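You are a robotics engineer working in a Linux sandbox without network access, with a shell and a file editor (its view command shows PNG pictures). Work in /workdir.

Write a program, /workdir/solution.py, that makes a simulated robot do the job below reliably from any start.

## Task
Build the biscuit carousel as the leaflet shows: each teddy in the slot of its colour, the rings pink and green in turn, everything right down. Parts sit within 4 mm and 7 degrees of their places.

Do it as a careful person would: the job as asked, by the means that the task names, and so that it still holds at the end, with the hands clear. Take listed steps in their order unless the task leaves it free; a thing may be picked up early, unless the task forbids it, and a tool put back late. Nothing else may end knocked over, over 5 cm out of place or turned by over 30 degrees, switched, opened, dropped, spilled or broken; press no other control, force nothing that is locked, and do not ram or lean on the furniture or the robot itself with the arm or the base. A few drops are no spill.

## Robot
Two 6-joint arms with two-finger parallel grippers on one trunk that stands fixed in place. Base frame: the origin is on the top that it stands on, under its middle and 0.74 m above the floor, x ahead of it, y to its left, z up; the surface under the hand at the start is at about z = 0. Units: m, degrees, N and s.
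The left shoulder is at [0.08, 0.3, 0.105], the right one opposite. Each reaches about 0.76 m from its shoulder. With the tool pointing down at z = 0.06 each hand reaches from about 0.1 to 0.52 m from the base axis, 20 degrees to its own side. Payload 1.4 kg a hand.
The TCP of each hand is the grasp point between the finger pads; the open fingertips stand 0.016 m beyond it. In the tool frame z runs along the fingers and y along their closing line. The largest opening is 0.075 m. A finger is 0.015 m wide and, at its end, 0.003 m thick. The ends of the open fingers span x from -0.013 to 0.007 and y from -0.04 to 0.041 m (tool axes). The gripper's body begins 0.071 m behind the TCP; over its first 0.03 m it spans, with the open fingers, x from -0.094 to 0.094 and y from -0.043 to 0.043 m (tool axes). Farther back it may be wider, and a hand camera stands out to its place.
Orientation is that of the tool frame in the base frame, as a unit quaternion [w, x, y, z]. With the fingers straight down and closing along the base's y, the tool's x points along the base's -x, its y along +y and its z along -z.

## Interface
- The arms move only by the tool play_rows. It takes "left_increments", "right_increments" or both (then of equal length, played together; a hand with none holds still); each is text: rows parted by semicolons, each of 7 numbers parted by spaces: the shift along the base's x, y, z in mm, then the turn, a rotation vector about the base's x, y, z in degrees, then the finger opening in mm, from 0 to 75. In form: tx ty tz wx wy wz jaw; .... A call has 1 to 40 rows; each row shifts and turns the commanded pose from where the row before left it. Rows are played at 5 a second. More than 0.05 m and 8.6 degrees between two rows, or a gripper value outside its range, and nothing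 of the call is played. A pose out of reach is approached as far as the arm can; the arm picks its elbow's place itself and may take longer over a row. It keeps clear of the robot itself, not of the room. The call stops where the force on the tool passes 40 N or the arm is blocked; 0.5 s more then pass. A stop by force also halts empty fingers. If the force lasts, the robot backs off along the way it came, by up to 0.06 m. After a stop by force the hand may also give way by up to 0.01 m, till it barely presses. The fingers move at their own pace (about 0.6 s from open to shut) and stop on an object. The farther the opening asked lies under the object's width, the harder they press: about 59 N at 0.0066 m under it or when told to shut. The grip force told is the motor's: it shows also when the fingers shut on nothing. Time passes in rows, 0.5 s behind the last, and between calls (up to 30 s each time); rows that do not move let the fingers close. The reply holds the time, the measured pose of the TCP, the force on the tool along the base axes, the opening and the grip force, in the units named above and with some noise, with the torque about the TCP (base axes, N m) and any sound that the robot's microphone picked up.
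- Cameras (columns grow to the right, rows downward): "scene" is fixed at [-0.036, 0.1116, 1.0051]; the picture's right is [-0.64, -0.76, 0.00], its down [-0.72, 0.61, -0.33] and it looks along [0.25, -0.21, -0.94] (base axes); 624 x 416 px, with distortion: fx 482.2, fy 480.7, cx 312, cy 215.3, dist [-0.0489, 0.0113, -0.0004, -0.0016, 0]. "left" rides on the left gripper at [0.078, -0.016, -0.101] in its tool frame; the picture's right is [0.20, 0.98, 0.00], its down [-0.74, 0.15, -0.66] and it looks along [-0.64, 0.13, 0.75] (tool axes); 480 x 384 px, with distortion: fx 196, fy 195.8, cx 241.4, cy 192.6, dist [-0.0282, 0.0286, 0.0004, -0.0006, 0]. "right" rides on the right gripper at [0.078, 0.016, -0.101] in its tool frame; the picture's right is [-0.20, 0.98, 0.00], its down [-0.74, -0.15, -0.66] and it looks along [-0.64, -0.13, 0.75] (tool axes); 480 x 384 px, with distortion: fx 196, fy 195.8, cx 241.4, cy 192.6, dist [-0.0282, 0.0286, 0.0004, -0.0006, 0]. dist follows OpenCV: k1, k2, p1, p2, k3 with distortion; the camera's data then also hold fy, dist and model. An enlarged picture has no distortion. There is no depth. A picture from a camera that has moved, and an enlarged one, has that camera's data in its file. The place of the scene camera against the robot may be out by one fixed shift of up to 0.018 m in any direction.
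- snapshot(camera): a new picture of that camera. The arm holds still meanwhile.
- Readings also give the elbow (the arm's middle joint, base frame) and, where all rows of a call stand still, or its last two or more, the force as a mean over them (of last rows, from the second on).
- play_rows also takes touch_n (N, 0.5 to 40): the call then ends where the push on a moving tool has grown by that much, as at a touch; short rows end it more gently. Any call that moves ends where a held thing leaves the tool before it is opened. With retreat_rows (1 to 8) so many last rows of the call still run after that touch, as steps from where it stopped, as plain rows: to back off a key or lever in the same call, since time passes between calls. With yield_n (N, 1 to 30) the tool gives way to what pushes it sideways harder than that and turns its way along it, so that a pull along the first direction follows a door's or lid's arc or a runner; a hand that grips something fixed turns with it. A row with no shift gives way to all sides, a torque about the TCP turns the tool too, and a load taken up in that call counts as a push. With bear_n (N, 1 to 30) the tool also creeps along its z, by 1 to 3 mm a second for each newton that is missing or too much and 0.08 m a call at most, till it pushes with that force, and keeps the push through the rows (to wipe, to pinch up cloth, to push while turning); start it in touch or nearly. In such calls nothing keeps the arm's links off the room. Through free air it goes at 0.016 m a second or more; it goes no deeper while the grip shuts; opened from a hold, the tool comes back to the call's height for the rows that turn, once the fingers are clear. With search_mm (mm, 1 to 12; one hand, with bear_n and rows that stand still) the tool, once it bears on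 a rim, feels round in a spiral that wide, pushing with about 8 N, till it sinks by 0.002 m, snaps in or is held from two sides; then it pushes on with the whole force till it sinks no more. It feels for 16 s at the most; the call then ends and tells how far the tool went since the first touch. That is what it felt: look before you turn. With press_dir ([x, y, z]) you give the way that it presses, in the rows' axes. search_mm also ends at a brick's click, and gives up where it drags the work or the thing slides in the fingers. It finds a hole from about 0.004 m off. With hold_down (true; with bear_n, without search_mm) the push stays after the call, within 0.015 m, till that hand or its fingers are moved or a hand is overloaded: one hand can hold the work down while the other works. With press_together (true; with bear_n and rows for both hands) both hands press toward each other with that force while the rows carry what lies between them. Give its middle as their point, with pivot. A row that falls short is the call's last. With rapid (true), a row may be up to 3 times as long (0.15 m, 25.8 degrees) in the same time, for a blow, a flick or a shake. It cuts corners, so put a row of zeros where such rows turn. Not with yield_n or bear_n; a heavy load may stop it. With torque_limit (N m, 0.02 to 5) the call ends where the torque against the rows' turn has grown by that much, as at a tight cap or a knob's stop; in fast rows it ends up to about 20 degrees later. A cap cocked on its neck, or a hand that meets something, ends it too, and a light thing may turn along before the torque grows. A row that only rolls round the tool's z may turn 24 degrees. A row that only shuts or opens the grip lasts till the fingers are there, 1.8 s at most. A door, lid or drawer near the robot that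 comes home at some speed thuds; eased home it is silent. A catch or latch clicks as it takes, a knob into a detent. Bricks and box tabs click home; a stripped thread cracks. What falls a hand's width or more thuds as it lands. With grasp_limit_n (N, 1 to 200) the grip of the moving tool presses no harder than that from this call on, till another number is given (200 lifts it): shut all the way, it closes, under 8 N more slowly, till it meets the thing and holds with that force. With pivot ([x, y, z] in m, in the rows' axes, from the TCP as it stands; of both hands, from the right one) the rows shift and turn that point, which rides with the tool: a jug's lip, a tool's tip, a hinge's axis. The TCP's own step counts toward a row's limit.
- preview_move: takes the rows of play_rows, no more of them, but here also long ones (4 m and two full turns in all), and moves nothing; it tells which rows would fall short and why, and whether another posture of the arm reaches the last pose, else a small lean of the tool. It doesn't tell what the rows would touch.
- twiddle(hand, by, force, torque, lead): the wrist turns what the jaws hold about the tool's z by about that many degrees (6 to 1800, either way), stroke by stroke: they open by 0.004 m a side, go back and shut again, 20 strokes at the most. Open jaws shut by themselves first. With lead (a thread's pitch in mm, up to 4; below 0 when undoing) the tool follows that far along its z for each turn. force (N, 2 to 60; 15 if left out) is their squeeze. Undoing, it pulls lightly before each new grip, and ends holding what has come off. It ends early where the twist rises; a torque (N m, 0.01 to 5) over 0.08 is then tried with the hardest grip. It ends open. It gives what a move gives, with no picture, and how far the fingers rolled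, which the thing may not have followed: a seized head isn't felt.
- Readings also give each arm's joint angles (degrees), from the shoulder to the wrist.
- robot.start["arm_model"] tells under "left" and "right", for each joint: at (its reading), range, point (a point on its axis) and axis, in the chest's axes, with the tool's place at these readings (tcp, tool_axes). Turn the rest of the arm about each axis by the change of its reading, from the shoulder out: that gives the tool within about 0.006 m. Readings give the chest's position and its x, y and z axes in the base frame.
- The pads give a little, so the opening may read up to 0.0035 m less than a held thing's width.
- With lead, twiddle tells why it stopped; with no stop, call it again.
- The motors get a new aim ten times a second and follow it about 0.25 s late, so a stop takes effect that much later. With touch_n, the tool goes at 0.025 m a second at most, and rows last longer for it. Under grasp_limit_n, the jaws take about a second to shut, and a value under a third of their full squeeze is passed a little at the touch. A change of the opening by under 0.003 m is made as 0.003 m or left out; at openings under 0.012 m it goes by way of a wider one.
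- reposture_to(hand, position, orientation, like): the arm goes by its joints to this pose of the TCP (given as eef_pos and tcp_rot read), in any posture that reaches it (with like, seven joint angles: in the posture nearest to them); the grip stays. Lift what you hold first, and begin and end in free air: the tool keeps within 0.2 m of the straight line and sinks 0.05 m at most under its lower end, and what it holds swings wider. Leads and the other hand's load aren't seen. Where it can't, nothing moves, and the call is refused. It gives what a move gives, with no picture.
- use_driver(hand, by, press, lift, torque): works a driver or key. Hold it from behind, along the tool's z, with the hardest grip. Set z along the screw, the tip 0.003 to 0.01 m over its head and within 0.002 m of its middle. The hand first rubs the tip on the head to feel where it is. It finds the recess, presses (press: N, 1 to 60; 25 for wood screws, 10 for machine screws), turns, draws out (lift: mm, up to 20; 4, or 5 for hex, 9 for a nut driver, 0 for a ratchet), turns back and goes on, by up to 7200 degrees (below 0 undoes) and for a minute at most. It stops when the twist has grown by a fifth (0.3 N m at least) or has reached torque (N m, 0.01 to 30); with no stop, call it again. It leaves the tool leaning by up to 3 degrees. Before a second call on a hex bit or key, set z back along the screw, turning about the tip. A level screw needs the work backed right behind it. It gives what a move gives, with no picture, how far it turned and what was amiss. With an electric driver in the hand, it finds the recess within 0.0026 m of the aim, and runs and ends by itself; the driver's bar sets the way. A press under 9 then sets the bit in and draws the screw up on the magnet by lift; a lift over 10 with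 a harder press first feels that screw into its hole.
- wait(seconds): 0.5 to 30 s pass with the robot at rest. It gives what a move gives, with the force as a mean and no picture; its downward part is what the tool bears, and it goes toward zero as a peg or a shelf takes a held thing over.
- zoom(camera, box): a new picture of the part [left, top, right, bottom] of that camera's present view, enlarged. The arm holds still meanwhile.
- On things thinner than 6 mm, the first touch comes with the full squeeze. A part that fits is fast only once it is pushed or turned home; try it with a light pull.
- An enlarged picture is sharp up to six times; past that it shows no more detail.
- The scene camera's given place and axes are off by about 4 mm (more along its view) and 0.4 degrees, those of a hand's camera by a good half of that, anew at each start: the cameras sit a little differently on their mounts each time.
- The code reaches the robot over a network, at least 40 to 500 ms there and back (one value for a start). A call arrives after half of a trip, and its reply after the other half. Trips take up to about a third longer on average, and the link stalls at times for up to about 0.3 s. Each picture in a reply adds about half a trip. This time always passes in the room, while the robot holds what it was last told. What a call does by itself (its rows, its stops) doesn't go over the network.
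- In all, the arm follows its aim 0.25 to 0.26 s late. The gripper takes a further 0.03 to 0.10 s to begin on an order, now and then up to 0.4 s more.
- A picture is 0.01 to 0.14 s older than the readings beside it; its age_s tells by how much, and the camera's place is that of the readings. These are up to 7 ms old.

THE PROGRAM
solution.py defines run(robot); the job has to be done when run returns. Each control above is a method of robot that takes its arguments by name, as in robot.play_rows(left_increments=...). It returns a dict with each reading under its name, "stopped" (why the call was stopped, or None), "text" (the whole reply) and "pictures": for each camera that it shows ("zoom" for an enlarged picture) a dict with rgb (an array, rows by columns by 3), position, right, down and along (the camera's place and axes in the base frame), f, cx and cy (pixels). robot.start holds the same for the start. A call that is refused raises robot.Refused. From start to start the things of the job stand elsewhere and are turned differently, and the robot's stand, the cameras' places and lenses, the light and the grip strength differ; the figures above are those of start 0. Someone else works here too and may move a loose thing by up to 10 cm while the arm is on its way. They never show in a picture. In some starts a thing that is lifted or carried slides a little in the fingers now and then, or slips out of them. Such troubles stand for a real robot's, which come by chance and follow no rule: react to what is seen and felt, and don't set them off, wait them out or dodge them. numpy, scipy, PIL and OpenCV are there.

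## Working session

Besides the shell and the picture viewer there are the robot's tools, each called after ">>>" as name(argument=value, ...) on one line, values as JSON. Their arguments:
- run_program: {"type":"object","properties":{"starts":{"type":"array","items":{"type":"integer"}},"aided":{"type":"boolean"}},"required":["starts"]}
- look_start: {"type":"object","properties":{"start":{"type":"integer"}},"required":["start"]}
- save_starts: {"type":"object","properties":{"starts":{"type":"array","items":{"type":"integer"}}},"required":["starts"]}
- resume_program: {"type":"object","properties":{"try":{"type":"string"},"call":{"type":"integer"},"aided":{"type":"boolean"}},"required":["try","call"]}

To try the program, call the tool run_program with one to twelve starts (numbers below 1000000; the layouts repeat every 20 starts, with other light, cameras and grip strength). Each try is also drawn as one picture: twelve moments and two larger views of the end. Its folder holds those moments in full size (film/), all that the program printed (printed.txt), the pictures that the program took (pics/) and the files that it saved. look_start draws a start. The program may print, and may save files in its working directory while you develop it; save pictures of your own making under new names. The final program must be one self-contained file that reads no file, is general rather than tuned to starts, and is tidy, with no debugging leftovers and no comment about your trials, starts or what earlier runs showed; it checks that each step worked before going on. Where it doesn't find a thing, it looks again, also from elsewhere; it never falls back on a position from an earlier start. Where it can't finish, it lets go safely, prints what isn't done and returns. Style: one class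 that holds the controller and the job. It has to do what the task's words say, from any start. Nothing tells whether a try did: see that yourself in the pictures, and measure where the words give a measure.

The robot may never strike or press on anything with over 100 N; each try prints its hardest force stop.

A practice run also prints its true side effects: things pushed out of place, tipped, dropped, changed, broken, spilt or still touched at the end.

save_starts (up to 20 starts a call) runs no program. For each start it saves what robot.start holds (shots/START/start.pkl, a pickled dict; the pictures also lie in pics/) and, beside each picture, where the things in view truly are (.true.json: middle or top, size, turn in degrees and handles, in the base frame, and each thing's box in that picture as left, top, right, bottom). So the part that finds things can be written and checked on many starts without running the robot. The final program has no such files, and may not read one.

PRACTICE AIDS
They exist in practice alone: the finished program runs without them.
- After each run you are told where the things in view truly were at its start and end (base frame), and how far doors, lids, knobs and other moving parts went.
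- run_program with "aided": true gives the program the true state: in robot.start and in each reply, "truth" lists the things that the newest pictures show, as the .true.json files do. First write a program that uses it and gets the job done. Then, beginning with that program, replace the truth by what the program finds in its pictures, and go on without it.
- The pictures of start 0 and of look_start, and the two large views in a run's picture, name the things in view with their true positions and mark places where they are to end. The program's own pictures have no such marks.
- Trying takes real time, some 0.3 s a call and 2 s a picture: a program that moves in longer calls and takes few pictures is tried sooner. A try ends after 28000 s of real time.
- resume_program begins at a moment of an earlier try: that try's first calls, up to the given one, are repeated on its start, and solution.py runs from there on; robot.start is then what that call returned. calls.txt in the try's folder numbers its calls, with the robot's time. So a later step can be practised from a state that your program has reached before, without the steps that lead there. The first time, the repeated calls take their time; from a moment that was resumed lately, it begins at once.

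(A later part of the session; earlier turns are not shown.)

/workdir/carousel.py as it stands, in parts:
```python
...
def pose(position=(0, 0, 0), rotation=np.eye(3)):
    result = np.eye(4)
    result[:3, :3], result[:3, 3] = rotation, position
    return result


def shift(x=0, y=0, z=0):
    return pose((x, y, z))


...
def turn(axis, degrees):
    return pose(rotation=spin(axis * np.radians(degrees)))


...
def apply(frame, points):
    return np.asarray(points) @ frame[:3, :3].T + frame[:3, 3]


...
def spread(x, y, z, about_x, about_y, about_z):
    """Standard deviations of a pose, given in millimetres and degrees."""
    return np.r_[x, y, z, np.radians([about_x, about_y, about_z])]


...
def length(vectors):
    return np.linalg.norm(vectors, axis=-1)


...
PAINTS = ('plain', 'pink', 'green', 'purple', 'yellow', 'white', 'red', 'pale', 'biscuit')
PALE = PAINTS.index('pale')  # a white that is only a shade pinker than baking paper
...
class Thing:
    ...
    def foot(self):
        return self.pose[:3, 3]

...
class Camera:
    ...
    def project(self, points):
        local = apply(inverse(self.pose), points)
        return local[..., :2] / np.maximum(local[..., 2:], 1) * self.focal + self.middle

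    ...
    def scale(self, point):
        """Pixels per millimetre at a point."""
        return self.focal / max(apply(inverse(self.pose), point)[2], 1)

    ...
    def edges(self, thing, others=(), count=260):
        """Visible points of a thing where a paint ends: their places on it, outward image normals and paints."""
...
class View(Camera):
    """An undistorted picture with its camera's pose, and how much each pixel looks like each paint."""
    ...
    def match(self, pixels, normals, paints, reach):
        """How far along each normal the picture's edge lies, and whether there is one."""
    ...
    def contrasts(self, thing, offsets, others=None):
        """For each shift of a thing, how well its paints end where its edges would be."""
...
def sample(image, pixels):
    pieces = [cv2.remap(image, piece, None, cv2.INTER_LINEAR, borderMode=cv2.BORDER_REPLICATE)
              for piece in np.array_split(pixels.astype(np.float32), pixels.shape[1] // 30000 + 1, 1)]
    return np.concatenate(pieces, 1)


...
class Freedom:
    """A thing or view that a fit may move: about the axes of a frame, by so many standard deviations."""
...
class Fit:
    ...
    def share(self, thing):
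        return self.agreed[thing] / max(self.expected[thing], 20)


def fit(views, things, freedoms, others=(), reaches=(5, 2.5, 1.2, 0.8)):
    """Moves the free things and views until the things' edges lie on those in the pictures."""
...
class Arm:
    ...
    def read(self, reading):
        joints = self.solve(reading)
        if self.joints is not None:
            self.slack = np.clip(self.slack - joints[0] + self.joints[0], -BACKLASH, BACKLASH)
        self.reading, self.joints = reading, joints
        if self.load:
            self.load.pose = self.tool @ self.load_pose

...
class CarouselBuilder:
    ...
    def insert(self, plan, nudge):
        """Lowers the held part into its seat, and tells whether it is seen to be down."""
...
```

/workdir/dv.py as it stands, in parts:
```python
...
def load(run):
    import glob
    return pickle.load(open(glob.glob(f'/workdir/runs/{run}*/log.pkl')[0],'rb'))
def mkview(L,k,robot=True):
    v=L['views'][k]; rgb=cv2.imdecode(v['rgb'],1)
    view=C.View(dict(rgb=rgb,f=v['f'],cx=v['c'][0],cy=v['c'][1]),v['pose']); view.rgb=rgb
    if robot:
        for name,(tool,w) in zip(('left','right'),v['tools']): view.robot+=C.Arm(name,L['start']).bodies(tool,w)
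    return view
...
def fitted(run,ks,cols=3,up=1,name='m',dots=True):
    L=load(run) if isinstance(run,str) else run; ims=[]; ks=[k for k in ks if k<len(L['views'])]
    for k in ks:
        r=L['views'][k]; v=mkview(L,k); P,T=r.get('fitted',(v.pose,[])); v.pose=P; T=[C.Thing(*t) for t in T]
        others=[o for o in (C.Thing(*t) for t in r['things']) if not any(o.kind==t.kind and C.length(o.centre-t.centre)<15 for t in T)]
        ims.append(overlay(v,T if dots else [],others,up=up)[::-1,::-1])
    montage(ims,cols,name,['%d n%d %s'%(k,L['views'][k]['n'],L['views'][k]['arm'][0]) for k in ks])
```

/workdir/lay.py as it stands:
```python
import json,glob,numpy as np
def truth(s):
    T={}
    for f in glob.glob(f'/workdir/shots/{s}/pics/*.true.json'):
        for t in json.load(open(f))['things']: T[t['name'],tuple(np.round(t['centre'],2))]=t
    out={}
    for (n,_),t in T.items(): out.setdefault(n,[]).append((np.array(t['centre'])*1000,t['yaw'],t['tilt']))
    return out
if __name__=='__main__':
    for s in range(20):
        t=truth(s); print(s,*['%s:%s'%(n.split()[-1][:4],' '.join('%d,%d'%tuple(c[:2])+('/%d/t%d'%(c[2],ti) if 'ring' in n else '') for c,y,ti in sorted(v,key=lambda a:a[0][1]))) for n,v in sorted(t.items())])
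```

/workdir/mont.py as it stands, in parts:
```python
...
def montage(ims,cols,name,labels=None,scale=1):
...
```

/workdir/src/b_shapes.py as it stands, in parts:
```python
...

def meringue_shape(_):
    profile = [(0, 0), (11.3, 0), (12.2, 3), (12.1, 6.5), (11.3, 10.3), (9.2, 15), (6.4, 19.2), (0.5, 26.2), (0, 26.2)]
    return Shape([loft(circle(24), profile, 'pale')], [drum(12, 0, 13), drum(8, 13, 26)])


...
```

```bash
cd /workdir && cat > /tmp/d3.py <<'E'
import sys,re,pickle,glob; sys.path.insert(0,'/workdir')
for run in sorted(glob.glob('/workdir/runs/03[45]_start*')):
    L=pickle.load(open(run+'/log.pkl','rb')); txt=open(run+'/dev.txt').read(); n=0
    for m in re.finditer(r'\[(\d+) t\d+\]  held width (\S+) force (\S+) steps (\d+)',txt):
        k,st=int(m[1]),int(m[4])
        if st>1 and (st>8 or n<1) and n<2:
            n+=1; out=[]
            for e in L['log'][k-st:k][:13]:
                h=[x for x in e['kw'] if 'incr' in x][0]; w=float(e['kw'][h].split()[-1]); h=h.split('_')[0]
                out.append('%.1f>%.1f%s'%(w,e['r'][h+'_gripper_width']*1000,'(%.1f)'%e['r'][h+'_grasp_force'] if e['r'][h+'_grasp_force']>0.4 else ''))
            print(run.split('/')[-1][2:],*out)
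E
python3 /tmp/d3.py | cut -c1-200
```

```text
4_start10 24.2>24.6 27.4>27.7 24.1>23.7 26.5>26.7 23.1>23.1(3.4)
4_start2 24.2>24.7 27.5>27.6 24.0>23.5 26.3>26.6 23.0>22.8(0.6) 25.6>25.7 22.1>22.3(3.7)
4_start2 24.2>24.2 27.0>27.4 23.8>23.3 26.1>26.4 22.8>23.3 26.1>26.4 22.8>23.3 26.1>26.2 22.6>22.6(2.1) 25.4>25.4 21.8>22.1(3.5)
4_start5 24.2>24.2 27.0>27.0 23.4>23.0 25.8>26.1 22.5>22.6(2.0) 25.4>25.6 22.0>22.4(4.3)
4_start5 24.2>24.3 27.1>27.4 23.8>23.5 26.3>26.6(0.5) 23.0>23.4 26.2>26.4 22.8>22.7(2.0) 25.5>25.8 22.2>22.6(3.8)
4_start8 24.2>23.7 26.5>26.9 23.3>22.9 25.7>25.8 22.2>22.5(2.6)
4_start8 24.2>24.6 27.4>27.5 23.9>23.5(0.7) 26.3>26.7 23.1>23.5 26.3>26.7 23.1>23.5 26.3>26.7 23.1>23.1(1.6) 25.9>26.0 22.4>22.7(4.3)
5_start0 24.2>24.1 26.9>27.2 23.6>23.0 25.8>26.0 22.4>22.4(0.8) 25.2>25.2 21.6>21.8(3.2)
5_start11 24.2>24.4 27.2>27.3 23.7>23.4 26.2>26.5 22.9>22.6 25.4>25.5 21.9>22.1(3.2)
5_start11 24.2>24.2 27.0>27.3 23.7>24.2 27.0>27.3 23.7>24.2 27.0>27.3 23.7>24.2 27.0>27.3 23.7>24.2 27.0>27.3 23.7>24.2 27.0>27.3 23.7>24.2
5_start12 24.2>24.1 26.9>27.2 23.6>23.1 25.9>26.2 22.6>22.4(0.6) 25.2>25.2 21.6>21.8(3.0)
5_start12 24.2>23.8 26.6>26.9 23.3>23.8 26.6>26.9 23.3>23.8 26.6>26.9 23.3>23.8 26.6>26.9 23.3>23.8 26.6>26.9 23.3>23.8 26.6>26.9 23.3>23.8
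5_start13 24.2>24.5 27.3>27.5 23.9>23.6 26.4>26.5 22.9>22.5 25.3>25.6 22.0>22.0(1.8) 24.8>24.8 21.2>21.6(4.1)
5_start15 24.2>23.8 26.6>26.8 23.2>23.2(1.8) 26.0>26.2 22.6>22.8(3.9)
5_start4 24.2>24.1 26.9>27.0 23.4>23.0 25.8>25.9 22.3>22.3(2.0) 25.1>25.6 22.0>22.3(4.1)
5_start4 24.2>24.5 27.3>27.4 23.8>24.5 27.3>27.4 23.8>24.5 27.3>27.4 23.8>24.5 27.3>27.4 23.8>24.5 27.3>27.4 23.8>24.5 27.3>27.4 23.8>24.5
5_start6 24.2>24.1 26.9>27.1 23.5>23.1 25.9>26.1 22.5>22.5(3.3)
5_start6 24.2>24.4 27.2>27.4 23.8>23.6(1.0) 26.4>26.6 23.0>22.9 25.7>26.0 22.4>22.1 24.9>25.0 21.4>20.8 23.6>23.8 20.2>19.9 22.7>22.9 19.3>18.9
5_start7 24.2>24.4 27.2>27.6 24.0>23.5 26.3>26.5 22.9>22.5 25.3>25.5 21.9>22.0(2.4) 24.8>25.0 21.4>21.8(3.8)
```

```bash
cd /workdir && f() { sed -n "$2" runs/035_start$1/dev.txt | grep -v "^     [gT]\|RECOVER\|above\|checkpoint" | sed 's/ yaw.*tilt/ tilt/; s/meringue/m/g; s/  */ /g' | cut -c1-150; }; f 6 348,358p; echo ...; f 6 408,447p; cat > /tmp/d3.py <<'E'
import sys,pickle; sys.path.insert(0,'/workdir')
from dv import *
L=pickle.load(open('/workdir/runs/035_start6/log.pkl','rb'))
for e in L['log'][552:562]: r=e['r']; print(e['name'],r.get('right_eef_pos'),r.get('right_force'),r.get('right_gripper_width'),r.get('right_grasp_force'))
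E
python3 /tmp/d3.py
```

```text
[580 t1085] stock v208 NO m 0.68 0.69 [ 259. -373.] e1; NO m 0.69 0.68 [ 263. -373.] e7;
[584 t1092] stock v211 NO m 0.73 0.65 [ 264. -375.] e8; NO m 0.66 0.6 [ 259. -372.] e1;
[588 t1098] stock v214 NO m 0.65 0.6 [ 260. -372.] e1; NO m 0.68 0.56 [ 262. -374.] e6;
[588 t1098] PLAN pale m right cost 16 tilt 24 width 22 short 0 posts 3
[592 t1116] locate v217 m like 0.96 [ 265.4 -272.1 16.9] moved [ 0.3 0.1 -1. 0.1 -0.1 0. ] TRUE [ 264. -272. 17.] tilt 0
[594 t1120] locate v218 m like 0.91 [ 265.3 -272. 17. ] moved [-0.1 0.2 0.2 0. 0. -0. ] TRUE [ 264. -272. 17.] tilt 0
[597 t1124] locate v219 m like 0.88 [ 264.4 -274. 18.1] moved [-0.8 -2. 1. -0.1 -0.1 0. ] TRUE [ 264. -272. 17.] tilt 0
[603 t1133] held width 22.5 force 3.1 steps 5
[607 t1139] sight v220 m 0.94/93 0.91/289; 0.92/92 0.91/289; part [-1.1 0.3 0.9 0.1 -0.1 -0.1] base [-0.1 0.7 -0.9 0.2 0.1 0.2] TRUE [397. -94. 153.] 
...
[732 t1371] sight v256 m 0.87/151 0.90/269; 0.91/149 0.90/271; part [ 1.5 2. -1.8 -1.7 -7.6 0. ] base [ 0.5 1. -0.2 -0.1 -0. -0.3] TRUE [307. -93. 152
[735 t1375] sight v258 m 0.95/146 0.86/264; part [ 0.5 0.1 0. -0.3 0.7 -0.1] base [ 0. 1. -0.7 0.1 0. -0.3] TRUE [308. -90. 146.] tilt 11
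 STOPPED stopped in row 3 (right hand): the held thing left the tool; the commanded pose is now the measured one
Trying again: the right arm stopped: stopped in row 3 (right hand): the held thing left the tool; the commanded pose is now the measured one.
[740 t1389] PLAN pale m right cost 25 tilt 6 width 22 short 0 posts 3
[744 t1398] sight v260 m 0.90/136 0.87/265; part [ 0.9 0.5 -2.1 -0. -1.4 0. ] base [-0.4 0.9 -0.4 -0.2 0.3 0.1] TRUE [308. -94. 152.] tilt 6
[747 t1400] sight v262 m 0.80/131 0.88/258; 0.80/133 0.87/256; part [ 0.4 0.2 -0.2 -0.1 0.2 0.1] base [-0. 0.1 -0.7 -0.4 0.2 0. ] TRUE [309. -91. 145.
[753 t1408] sight v264 m 0.84/109 0.87/230; 0.90/109 0.87/230; part [ 0.5 0.5 -6.6 -0.2 -13.3 0.1] base [-0.2 1. -1.7 -0.1 0.2 1.5] TRUE [307. -94. 13
[756 t1411] sight v266 m 0.88/114 0.84/251; 0.65/75 0.83/236; part [ 0.4 0. 0. -0.4 -0.1 -0. ] base [-0.5 0.3 -0.6 -0.3 0.2 1.4] TRUE [307. -94. 145.]
Trying again: the pale m lies otherwise in the fingers than planned.
Trying again: no arm can bring a pale m to its seat.
[771 t1446] PLAN pale m right cost 14 tilt 24 width 22 short 0 posts 3
[775 t1458] locate v268 m like 0.57 [ 260.7 -372. 25.7] moved [0. 0. 0. 0. 0. 0.] TRUE [ 259. -373. 17.] tilt 0
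Trying again: the pale m is not where it was.
[783 t1472] stock v269 m 0.71 0.75 [ 267. -375.] e9;
[783 t1472] PLAN pale m right cost 14 tilt 24 width 22 short 0 posts 3
[787 t1491] locate v271 m like 0.62 [ 261.4 -379.1 10.1] moved [-2.6 -2.9 0.4 3.8 -3.3 2.8] TRUE [ 259. -373. 17.] tilt 0
[789 t1494] locate v272 m like 0.55 [ 261.4 -379.1 10.1] moved [0. 0. 0. 0. 0. 0.] TRUE [ 259. -373. 17.] tilt 0
Trying again: the pale m is not where it was.
zoom None None None None
play_rows [0.2595, -0.3728, 0.0242] [-0.8, -0.2, 0.8] 0.0355 0.1
play_rows [0.2595, -0.3723, 0.0239] [0.4, -0.7, 0.7] 0.0244 0.0
play_rows [0.2594, -0.3724, 0.0238] [0.2, -0.2, 1.2] 0.0274 0.1
play_rows [0.2594, -0.3724, 0.0236] [-0.7, 0.5, 1.7] 0.0236 1.0
play_rows [0.2596, -0.3726, 0.0236] [0.3, -0.2, -0.1] 0.0266 0.1
play_rows [0.2604, -0.3726, 0.0231] [-0.9, -1.2, 1.4] 0.0229 0.1
play_rows [0.2609, -0.3733, 0.0235] [-0.4, 0.1, 0.7] 0.026 0.0
play_rows [0.2607, -0.3728, 0.0233] [-0.7, -1.0, 1.0] 0.0221 0.2
play_rows [0.261, -0.3736, 0.0235] [0.2, 0.5, 1.6] 0.025 0.1
```

```bash
cd /workdir && export OMP_NUM_THREADS=1 && python3 -c "
from dv import *
L=pickle.load(open('runs/035_start6/log.pkl','rb'))
fitted(L,[206,207,209,212,256,264],3)
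"
```

```text
(no output)
```

View /workdir/v/m.png

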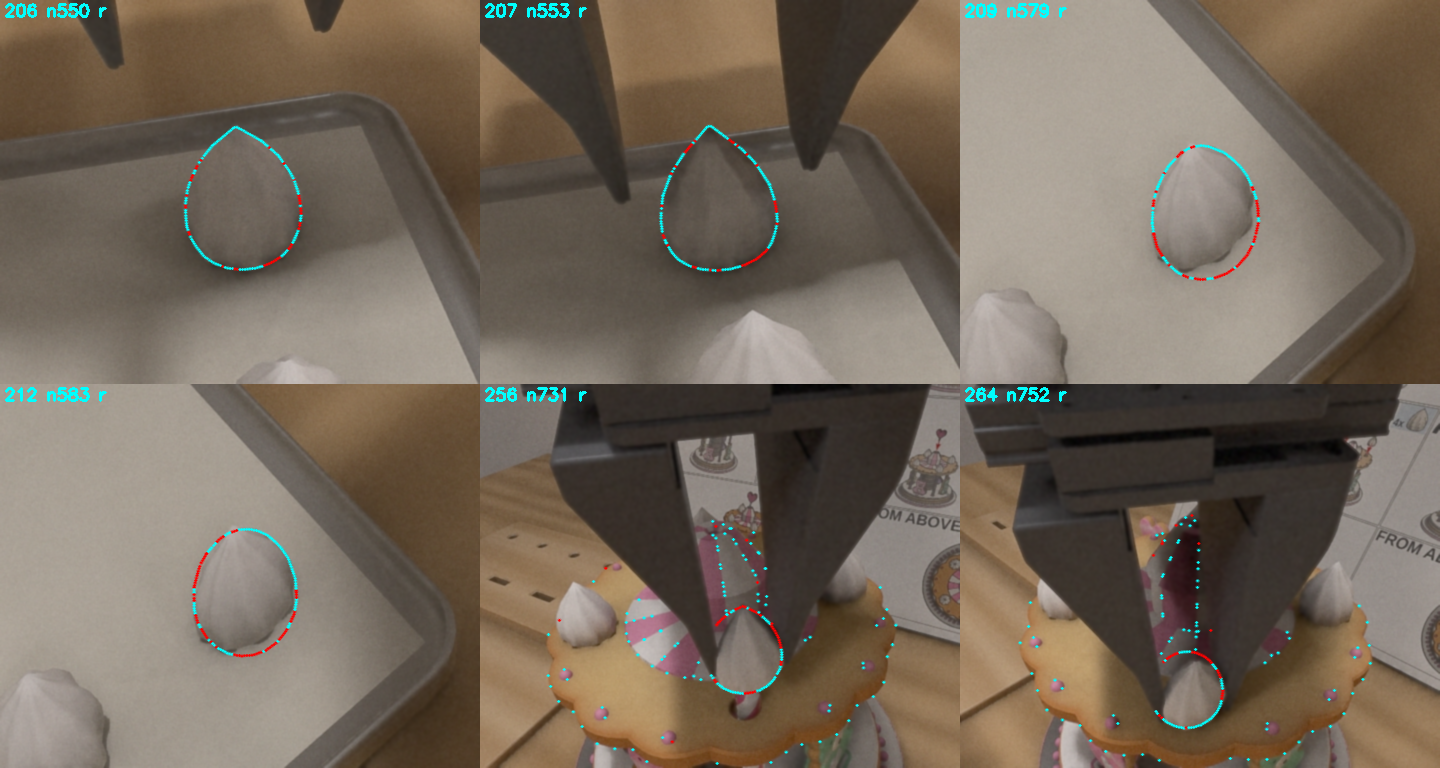

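```bash
cd /workdir; ls runs | tr '\n' ' ' | cut -c1-1500; ls *.py | tr '\n' ' '
```

```text
002_start1 003_start0 004_start0 005_start5 006_start12 006_start4 007_start4 008_start4 009_start4 010_start4 011_start4 012_start4 013_start4 014_start4 015_start4 016_start4 017_start4 018_start4 019_start4 020_start4 021_start4 022_start4 023_start4 024_start4 025_start0 025_start1 025_start2 026_start4 027_start0 027_start1 028_start0 028_start1 028_start2 028_start3 029_start3 030_start3 031_start0 031_start1 031_start2 031_start3 031_start5 031_start6 031_start7 031_start8 032_start3 032_start6 032_start8 033_start6 034_start0 034_start10 034_start13 034_start2 034_start5 034_start8 035_start0 035_start1 035_start11 035_start12 035_start13 035_start14 035_start15 035_start3 035_start4 035_start6 035_start7 035_start9 
an1.py an10.py an11.py an12.py an13.py an14.py an15.py an16.py an2.py an3.py an4.py an5.py an6.py an7.py an8.py an9.py bench.py car_old.py carousel.py col.py colplot.py dv.py ed.py fing.py full_dev.py grips.py grips2.py harness.py kin.py lay.py lg.py lib.py lyr.py mb0.py mb1.py mb2.py mb3.py mb4.py meas.py miss.py mont.py pb.py shp.py sim.py simfall.py solution.py st.py t1.py t10.py t11.py t12.py t13.py t14.py t15.py t16.py t17.py t2.py t3.py t4.py t5.py t6.py t7.py t8.py t9.py vis.py 
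```

```bash
cd /workdir && cat > /tmp/d3.py <<'E'
import sys,re,pickle,glob; sys.path.insert(0,'/workdir')
import numpy as np
for run in sorted(glob.glob('/workdir/runs/03[45]_start*')):
    L=pickle.load(open(run+'/log.pkl','rb')); txt=open(run+'/dev.txt').read()
    for m in re.finditer(r'\[(\d+) t\d+\]  held width (\S+) force (\S+) steps (\d+)',txt):
        k,st=int(m[1]),int(m[4])
        if st>1:
            E=L['log'][k-st:k]; h=[x for x in E[0]['kw'] if 'incr' in x][0]; hh=h.split('_')[0]
            T=[(float(e['kw'][h].split()[-1]),e['r'][hh+'_gripper_width']*1000,e['r'][hh+'_grasp_force']) for e in E][::2]
            T=[t for t in T if t[2]>0.45]
            if T: print(run.split('/')[-1][2:].replace('start',''),'z%.0f'%(E[0]['r'][hh+'_eef_pos'][2]*1000),*['%.1f>%.1f(%.1f)'%t for t in T],end=' | ')
print()
print([ (e['r']['text'][-300:]) for e in pickle.load(open('/workdir/runs/035_start6/log.pkl','rb'))['log'][556:557]])
E
python3 /tmp/d3.py | cut -c1-2600
```

```text
4_10 z22 23.1>23.1(3.4) | 4_10 z22 23.6>23.2(0.9) 22.7>23.0(3.8) | 4_10 z22 22.4>22.5(3.1) | 4_10 z20 22.9>22.5(1.1) 21.9>22.0(3.1) | 4_2 z26 23.0>22.8(0.6) 22.1>22.3(3.7) | 4_2 z26 22.6>22.6(2.1) 21.8>22.1(3.5) | 4_2 z26 22.6>22.6(1.8) 21.8>22.1(3.6) | 4_2 z24 22.6>22.6(1.8) 21.8>22.1(4.1) | 4_5 z24 22.5>22.6(2.0) 22.0>22.4(4.3) | 4_5 z24 22.8>22.7(1.9) 22.2>22.6(3.7) | 4_5 z22 22.8>22.7(2.0) 22.2>22.6(3.8) | 4_5 z24 23.0>22.7(1.5) 22.2>22.6(4.1) | 4_8 z31 22.2>22.5(2.6) | 4_8 z32 22.9>22.7(1.5) 22.0>22.3(3.2) | 4_8 z22 23.9>23.5(0.7) 23.1>23.1(1.6) 22.4>22.7(4.3) | 4_8 z35 22.4>22.3(2.6) | 5_0 z23 22.4>22.4(0.8) 21.6>21.8(3.2) | 5_0 z21 22.2>22.4(2.9) | 5_11 z25 21.9>22.1(3.2) | 5_11 z23 23.4>23.4(1.2) 22.7>22.9(3.1) | 5_11 z23 22.4>22.4(2.3) 21.9>20.8(7.0) | 5_11 z28 23.2>23.1(1.1) 22.7>22.9(3.4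) | 5_12 z25 22.6>22.4(0.6) 21.6>21.8(3.0) | 5_13 z16 22.0>22.0(1.8) 21.2>21.6(4.1) | 5_15 z29 23.2>23.2(1.8) 22.6>22.8(3.9) | 5_15 z30 23.2>23.2(1.7) 22.6>22.8(4.3) | 5_15 z30 22.4>22.4(1.3) 21.6>21.8(3.7) | 5_15 z27 22.2>22.4(2.1) 21.6>22.0(3.6) | 5_4 z21 22.3>22.3(2.0) 22.0>22.3(4.1) | 5_6 z24 22.5>22.5(3.3) | 5_6 z24 23.8>23.6(1.0) | 5_6 z24 23.2>22.9(0.7) 22.4>22.5(3.1) | 5_6 z25 21.7>21.6(0.7) 21.0>21.3(3.7) | 5_6 z24 20.5>20.4(0.6) 19.8>19.9(3.4) | 5_7 z26 21.9>22.0(2.4) 21.4>21.8(3.8) | 5_7 z25 23.1>22.7(0.7) 22.1>22.4(2.6) 21.8>21.5(8.8) | 5_7 z24 22.8>22.6(1.0) 22.0>22.2(3.1) | 5_7 z26 22.5>22.5(1.4) 21.9>22.2(3.6) | 
[": 0.0236\nright_grasp_force: 1.0\nright_joint angles: [-12.6, -13.8, 0.0, 139.7, 47.3, 113.6, 77.4]\nright_elbow: [0.018, -0.2911, 0.361]\nright joints allow a turn about the tool's z of: [30.0, -220.0]\nchest position: [0.0, 0.0001, 0.1048]\nchest axes: [[1.0, 0.0, 0.0], [0.0, 1.0, 0.0], [0.0, 0.0, 1.0]]"]
```

```bash
cd /workdir && cat > /tmp/d3.py <<'E'
import sys,re,pickle,glob; sys.path.insert(0,'/workdir')
import numpy as np
from collections import Counter
allr=[]
for run in sorted(glob.glob('/workdir/runs/03[45]_start*')):
    L=pickle.load(open(run+'/log.pkl','rb')); txt=open(run+'/dev.txt').read(); R=[]
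    for m in re.finditer(r'\[(\d+) t\d+\]  held width (\S+) force (\S+) steps (\d+)',txt):
        k,st=int(m[1]),int(m[4])
        if st>1:
            E=L['log'][k-st:k]; h=[x for x in E[0]['kw'] if 'incr' in x][0]; hh=h.split('_')[0]
            for a,b in zip(E,E[1:]):
                w0,w1=(e['r'][hh+'_gripper_width']*1000 for e in (a,b)); R.append((float(b['kw'][h].split()[-1])-w0,w1-w0,b['r']['time_s']-a['r']['time_s'],b['r'][hh+'_grasp_force'],w1))
    if R:
        R=np.array(R); med=np.median(R[:,2]); odd=R[(R[:,2]>med+0.35)|(R[:,1]<-4.4)|(R[:,1]>3.7)|(R[:,3]>6)]
        print(run.split('/')[-1],len(R),'med %.1f'%med,*['%+.1f>%+.1f t%.1f f%.1f;'%tuple(o[:4]) for o in odd[:9]])
L=pickle.load(open('/workdir/runs/035_start6/log.pkl','rb'))
print([e['r'].get('time_s') for e in L['log'][553:563]])
E
python3 /tmp/d3.py | cut -c1-260; cat grips2.py | head -30
```

```text
034_start10 18 med 1.5
034_start2 28 med 1.3
034_start5 290 med 1.4
034_start8 24 med 1.3
035_start0 12 med 1.3
035_start11 58 med 1.3 -3.6>-4.7 t1.2 f7.0;
035_start12 102 med 1.3
035_start13 8 med 0.8 +2.8>+2.9 t1.3 f0.1; -3.6>-4.0 t1.4 f0.1; -3.6>-3.6 t1.3 f1.8;
035_start15 20 med 1.4
035_start4 102 med 1.5
035_start6 56 med 1.5
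035_start7 26 med 1.4 -3.6>-3.9 t1.5 f8.8;
[1044.3, 1045.6, 1046.6, 1048.2, 1049.2, 1050.7, 1052.3, 1053.8, 1055.3, 1056.4]
import dv,sys,numpy as np,grips,pickle
R=[]
for s in (0,1,2,3,5,6,7,8):
    L=dv.load('031_start%d'%s)
    for c in grips.seqs(L):
        for x in c:
            n=x[0]; p=L['log'][n-2]['r']; a=x[1]
            if a+'_gripper_width' in p: R.append((s,n,p[a+'_gripper_width']*1000,p[a+'_grasp_force'],x[2],x[3],x[4],x[5],x[6]-p['time_s']))
R=np.array(R); pickle.dump(R,open('/tmp/grips.pkl','wb'))
```

```bash
cd /workdir && f() { sed -n "$2" runs/035_start$1/dev.txt | grep -v "^     [gT]\|RECOVER\|above\|checkpoint" | sed 's/ yaw.*tilt/ tilt/; s/meringue/m/g; s/  */ /g' | cut -c1-250; }; for s in 0 13 12; do echo == $s; grep "stock" runs/035_start$s/dev.txt | grep -o "stock v[0-9]*\|\(NO \)\?meringue [^;]*;" | tr '\n' ' ' | sed 's/meringue //g; s/stock //g; s/  */ /g; s/\. / /g; s/\.\]/]/g' | cut -c1-800; echo; done; f 13 394,412p | cut -c1-150
```

```text
== 0
v18 v28 0.9 0.94 [ 225 -425] e2; v31 v35 0.64 0.75 [22 7] e343; v39 NO 0.77 0.48 [267 542] e818; v41 NO 0.71 0.64 [ 222 -375] e1; 0.68 0.75 [ 219 -273] e2; NO 0.68 0.69 [ 220 -323] e2; v45 v46 NO 0.65 0.55 [ 47 366] e663; v48 v49 v50 

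== 13
v18 v28 0.84 0.96 [ 212 -427] e5; v31 v35 NO 0.67 0.69 [ 84 -210] e137; v37 v39 NO 0.74 0.53 [ 2 -383] e209; NO 0.7 0.56 [ 0 -385] e210; NO 0.67 0.7 [ 0 -393] e211; NO 0.64 0.68 [ 206 -323] e3; NO 0.62 0.69 [ 204 -274] e3; v45 v46 v48 v50 v51 v231 v232 v233 v234 NO 0.72 0.68 [132 60] e340; NO 0.66 0.6 [-10 -32] e323; v237 NO 0.62 0.56 [255 541] e815; v239 NO 0.66 0.7 [ 204 -274] e3; v241 v242 v243 NO 0.62 0.45 [478 -59] e345; v245 v246 v247 NO 0.73 0.71 [ 85 -208] e137; NO 0.71 0.72 [ 85 -208] e137; NO 0.66 0.58 [ 41 -209] e177; v251 NO 0.63 0.61 [326 541] e822; v253 NO 0.74 0.72 [ 204 -274] e3; NO 0.69 0.71 [ 206 -324] e3; NO 0.66 0.67 [ -1 -392] e212; v257 v258 NO 0.64 0.72 [ 83 262] e548; v260 v261 v262 v263 NO 0.63 0.6 [22 69] e388; v265 v266 NO 0.74 0.67 [ 205 -273] e3; NO 0.73 0.67 [

== 12
v18 v29 v31 v35 v36 NO 0.8 0.37 [266 541] e822; v38 0.73 0.74 [ 191 -276] e3; 0.7 0.78 [ 192 -325] e3; 0.68 0.73 [ 195 -426] e2; v42 v43 v45 v46 v47 v60 v62 NO 0.74 0.43 [361 -30] e307; NO 0.69 0.56 [380 -46] e298; v65 NO 0.74 0.1 [347 -35] e291; v78 NO 0.69 0.43 [360 -34] e303; NO 0.68 0.33 [366 -36] e310; v81 NO 0.7 0.4 [361 -43] e302; NO 0.7 0.55 [379 -57] e294; v84 NO 0.7 0.54 [378 -42] e298; NO 0.69 0.63 [374 -50] e300; v98 v99 v100 NO 0.69 0.52 [382 -46] e301; v113 v114 NO 0.71 0.4 [377 -43] e294; v116 NO 0.69 0.52 [380 -43] e297; NO 0.69 0.46 [387 -54] e295; v130 NO 0.8 0.49 [381 -55] e300; NO 0.72 0.5 [375 -42] e297; v133 v134 v146 NO 0.68 0.41 [361 -29] e313; v148 NO 0.82 0.35 [378 -43] e295; v150 NO 0.69 0.54 [371 -36] e301; v163 NO 0.71 0.6 [364 -32] e305; v165 NO 0.71 0.35 [451

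[686 t1177] stock v272
Trying again: no arm can bring a pale m to its seat.
[692 t1191] stock v273
[694 t1193] stock v274
[696 t1196] stock v275
[699 t1199] stock v276 m 0.69 0.74 [130. 60.] e341;
[699 t1199] PLAN pale m right cost 15 tilt 35 width 22 short 0 posts 3
[703 t1214] locate v278 m like 0.20 [129.7 60. 17.3] moved [0. 0. 0. 0. 0. 0.] TRUE [ 206. -272. 17.] tilt 0
Trying again: the pale m is not where it was.
[713 t1238] stock v279 NO m 0.67 0.51 [ 76. 121.] e414; NO m 0.67 0.41 [-60. -91.] e322;
[717 t1243] stock v282 NO m 0.74 0.67 [ 1. -121.] e262; NO m 0.7 0.66 [ 3. -94.] e263;
[720 t1247] stock v285 m 0.7 0.73 [ 3. -116.] e256;
[720 t1247] PLAN pale m right cost 17 tilt 24 width 22 short 0 posts 3
[725 t1270] locate v287 m like 0.14 [ 3.1 -116.4 16.2] moved [0. 0. 0. 0. 0. 0.] TRUE [ 206. -272. 17.] tilt 0
Trying again: the pale m is not where it was.
```

```bash
cd /workdir && export OMP_NUM_THREADS=1 && python3 -c "
from dv import *
A=pickle.load(open('runs/035_start0/log.pkl','rb')); B=load('035_start13')
ims=[];lab=[]
for L,ks in((A,(28,41,42,44)),(B,(28,39,43,44))):
    for k in ks: ims.append(cv2.imdecode(L['views'][k]['rgb'],1)[::-1,::-1]); lab.append('%d %s %s'%(k,L['views'][k]['arm'][0],L['views'][k]['pose'][:3,3].round()))
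montage(ims,4,'m',lab,0.8)
"
```

```text
(no output)
```

View /workdir/v/m.png

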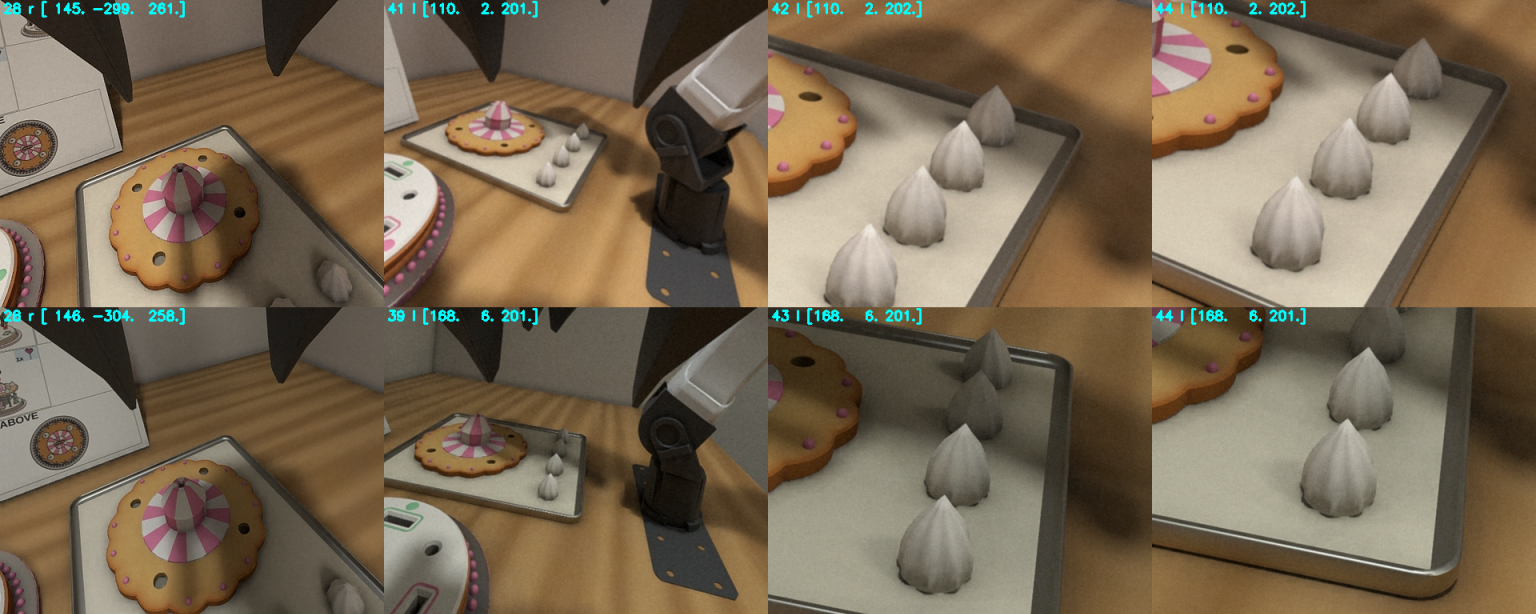

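```bash
cd /workdir && export OMP_NUM_THREADS=1 OPENBLAS_NUM_THREADS=1 && cat > mb5.py <<'E'
"""true / false meringue candidates from the surveys"""
import glob,pickle,sys
from dv import *
from carousel import *
import lay
out=[]
for run in sorted(glob.glob('runs/03[45]_start*')):
    L=pickle.load(open(run+'/log.pkl','rb')); n=int(run.split('start')[1]); txt=open(run+'/dev.txt').read()
    T=np.array([np.array(t['centre'])*1000 for v in L['views'] for t in v['truth'] or [] if 'meringue' in t['name']]).reshape(-1,3)
    c,yaw,_=sorted(lay.truth(n)['meringue'],key=lambda a:a[0][1])[-1]; F=shift(*c[:2],17)@turn(Z,yaw+90)
    T=np.r_[T,[apply(F,(0,-50*k,0)) for k in range(4)]]
    for k,v in enumerate(L['views']):
        f=v.get('fitted',(0,[]))[1]
        if len(f)==1 and f[0][0]=='meringue' and v['radius']<35 and 'locate v%d '%k not in txt:
            view=mkview(L,k); t=Thing(*f[0]); e=length(T-t.centre).min()
            if 8<e<25: continue
            others=[Thing(*x) for x in v['things']]
            out.append(dict(run=run,k=k,true=e<=8,pose=t.pose,view=(v['rgb'],v['f'],v['c'],v['pose']),others=v['things'],robot=[(b.pose,b.shape) for b in view.robot][:0]))
pickle.dump(out,open('/tmp/mb5.pkl','wb')); print(len(out),sum(o['true'] for o in out))
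E
python3 mb5.py && cat > mb6.py <<'E'
import pickle
from dv import *
from carousel import *
R=[]
for o in pickle.load(open('/tmp/mb5.pkl','rb')):
    rgb,f,c,P=o['view']; view=View(dict(rgb=cv2.imdecode(rgb,1),f=f,cx=c[0],cy=c[1]),P); t=Thing('meringue','pale',o['pose']); others=[Thing(*x) for x in o['others']]
    r=fit([view],[t],[Freedom(t,pose(t.foot),spread(10,10,1.5,.5,.5,.01))],others,(1.2,0.8))
    pts,nor,pa=view.edges(t,others); px=view.project(apply(t.pose,pts)); sc=view.scale(t.centre)
    if len(pts)<20: continue
    mid=view.project(t.centre); inner=mid+(px-mid)[:,None]*np.linspace(.15,.85,8)[:,None]; outer=px[:,None]+nor[:,None]*np.array([2,4,6])[:,None]*sc
    W=view.soft_layers[PAINTS.index('white')]; lum=np.log(view.colours.mean(2)+6)
    off,found=view.match(px,nor,pa,3*sc)
    R.append((o['true'],r.share(t),view.contrasts(t,np.zeros((1,3)),others)[0],np.percentile(sample(W,inner),10),sample(W,outer).mean(),sample(lum,inner).mean()-sample(lum,outer).mean(),sample(lum,inner).std(),np.mean(found&(abs(off)<1.1*sc)),sample(view.layers[PALE],inner).std(),*t.foot[:2]))
R=np.array(R); pickle.dump(R,open('/tmp/mb6.pkl','wb')); np.set_printoptions(linewidth=200)
for j,name in enumerate('share contrast white10 whiteout dlum lumstd wide palestd'.split(),1):
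    print('%-9s'%name,'T',np.percentile(R[R[:,0]==1,j],[0,5,25,50,95]),'F',np.percentile(R[R[:,0]==0,j],[5,50,75,90,97,100]))
print((R[:,0]==1).sum(),(R[:,0]==0).sum()); F=R[R[:,0]==0]; print(F[np.argsort(-F[:,1])[:14],1:])
E
python3 mb6.py
```

```text
233 95
share     T [0.6  0.76 0.96 0.99 1.  ] F [0.49 0.72 0.8  0.85 0.89 0.97]
contrast  T [0.3  0.38 0.47 0.57 0.96] F [0.13 0.4  0.53 0.61 0.72 0.86]
white10   T [0.8 1.  1.  1.  1. ] F [0.   0.5  0.61 0.87 1.   1.  ]
whiteout  T [0.71 0.98 1.   1.   1.  ] F [0.21 0.47 0.62 0.72 0.82 1.  ]
dlum      T [-0.2  -0.09 -0.04  0.01  0.25] F [-0.34 -0.06  0.09  0.23  0.31  0.54]
lumstd    T [0.08 0.11 0.15 0.16 0.2 ] F [0.07 0.22 0.36 0.44 0.63 0.69]
wide      T [0.44 0.63 0.88 0.94 1.  ] F [0.32 0.49 0.59 0.66 0.76 0.97]
palestd   T [0.05 0.08 0.11 0.14 0.18] F [0.14 0.38 1.06 1.16 1.34 1.39]
95 138
[[   0.97    0.86    1.      1.      0.24    0.16    0.97    0.1   284.17 -424.38]
 [   0.95    0.85    1.      1.     -0.01    0.14    0.89    0.07  288.61 -322.94]
 [   0.94    0.77    1.      1.      0.09    0.13    0.87    0.08  286.53 -373.63]
 [   0.91    0.33    0.76    0.67   -0.34    0.03    0.74    0.16   34.1   -23.85]
 [   0.89    0.61    0.52    0.77   -0.25    0.17    0.72    0.39   22.28    6.87]
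 [   0.88    0.51    0.      0.8    -0.62    0.35    0.56    1.06  377.42  -58.05]
 [   0.87    0.55    0.      0.23    0.07    0.24    0.76    1.11  372.29  -49.92]
 [   0.87    0.31    0.6     0.48    0.02    0.29    0.47    0.36   89.22  250.13]
 [   0.86    0.36    0.58    0.7     0.11    0.45    0.5     0.52  -10.49  -32.2 ]
 [   0.86    0.56    0.48    0.47   -0.09    0.23    0.55    0.69    3.16  -93.09]
 [   0.86    0.52    0.46    0.56   -0.31    0.46    0.54    0.53  -44.9   -25.3 ]
 [   0.86    0.52    0.59    0.63    0.53    0.27    0.58    0.45    1.09  -67.95]
 [   0.85    0.48    0.43    0.71   -0.3     0.29    0.68    0.47   20.51   -9.72]
 [   0.85    0.56    0.49    0.37   -0.21    0.13    0.55    0.34   37.76 -266.85]]
```

```bash
cd /workdir && ls && wc -l src/*.py && cat build.sh && cat ed.py && cat full_dev.py
```

```text
__pycache__
an1.py
an10.py
an11.py
an12.py
an13.py
an14.py
an15.py
an16.py
an2.py
an3.py
an4.py
an5.py
an6.py
an7.py
an8.py
an9.py
bench.py
build.sh
cal_006_start12.pkl
cal_006_start4.pkl
car_old.py
carousel.py
col.py
colplot.py
dv.py
ed.py
fing.py
full_dev.py
grips.py
grips2.py
harness.py
kin.py
lay.py
lg.py
lib.py
lyr.py
mb.pkl
mb0.py
mb1.py
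mb2.py
mb3.py
mb4.py
mb5.py
mb6.py
mb_res.pkl
meas.py
miss.py
mont.py
o1.txt
o2.txt
pb.py
pics
runs
selfcol.pkl
servo.pkl
shots
shp.py
sim.py
simfall.py
solution.py
src
src_034
src_v1
st.py
start0
t1.py
t10.py
t11.py
t12.py
t13.py
t14.py
t15.py
t16.py
t17.py
t2.py
t3.py
t4.py
t5.py
t6.py
t7.py
t8.py
t9.py
v
vis.py
  104 src/a_geometry.py
  288 src/b_shapes.py
  273 src/c_vision.py
  172 src/d_arm.py
  885 src/e_job.py
 1722 total
#!/bin/sh
cd /workdir && cat src/[a-z]_*.py > carousel.py
def sub(path,a,b):
    s=open(path).read(); assert s.count(a)==1,(path,s.count(a),a[:60]); open(path,'w').write(s.replace(a,b))
def between(path,a,b,new):
    s=open(path).read(); i=s.index(a); j=s.index(b,i); open(path,'w').write(s[:i]+new+s[j:])
A,B,V,D,J=['src/'+n+'.py' for n in('a_geometry','b_shapes','c_vision','d_arm','e_job')]
import sys; sys.path.insert(0,'/workdir')
from harness import *
def run(robot): main(robot,lambda d:d.build())
```

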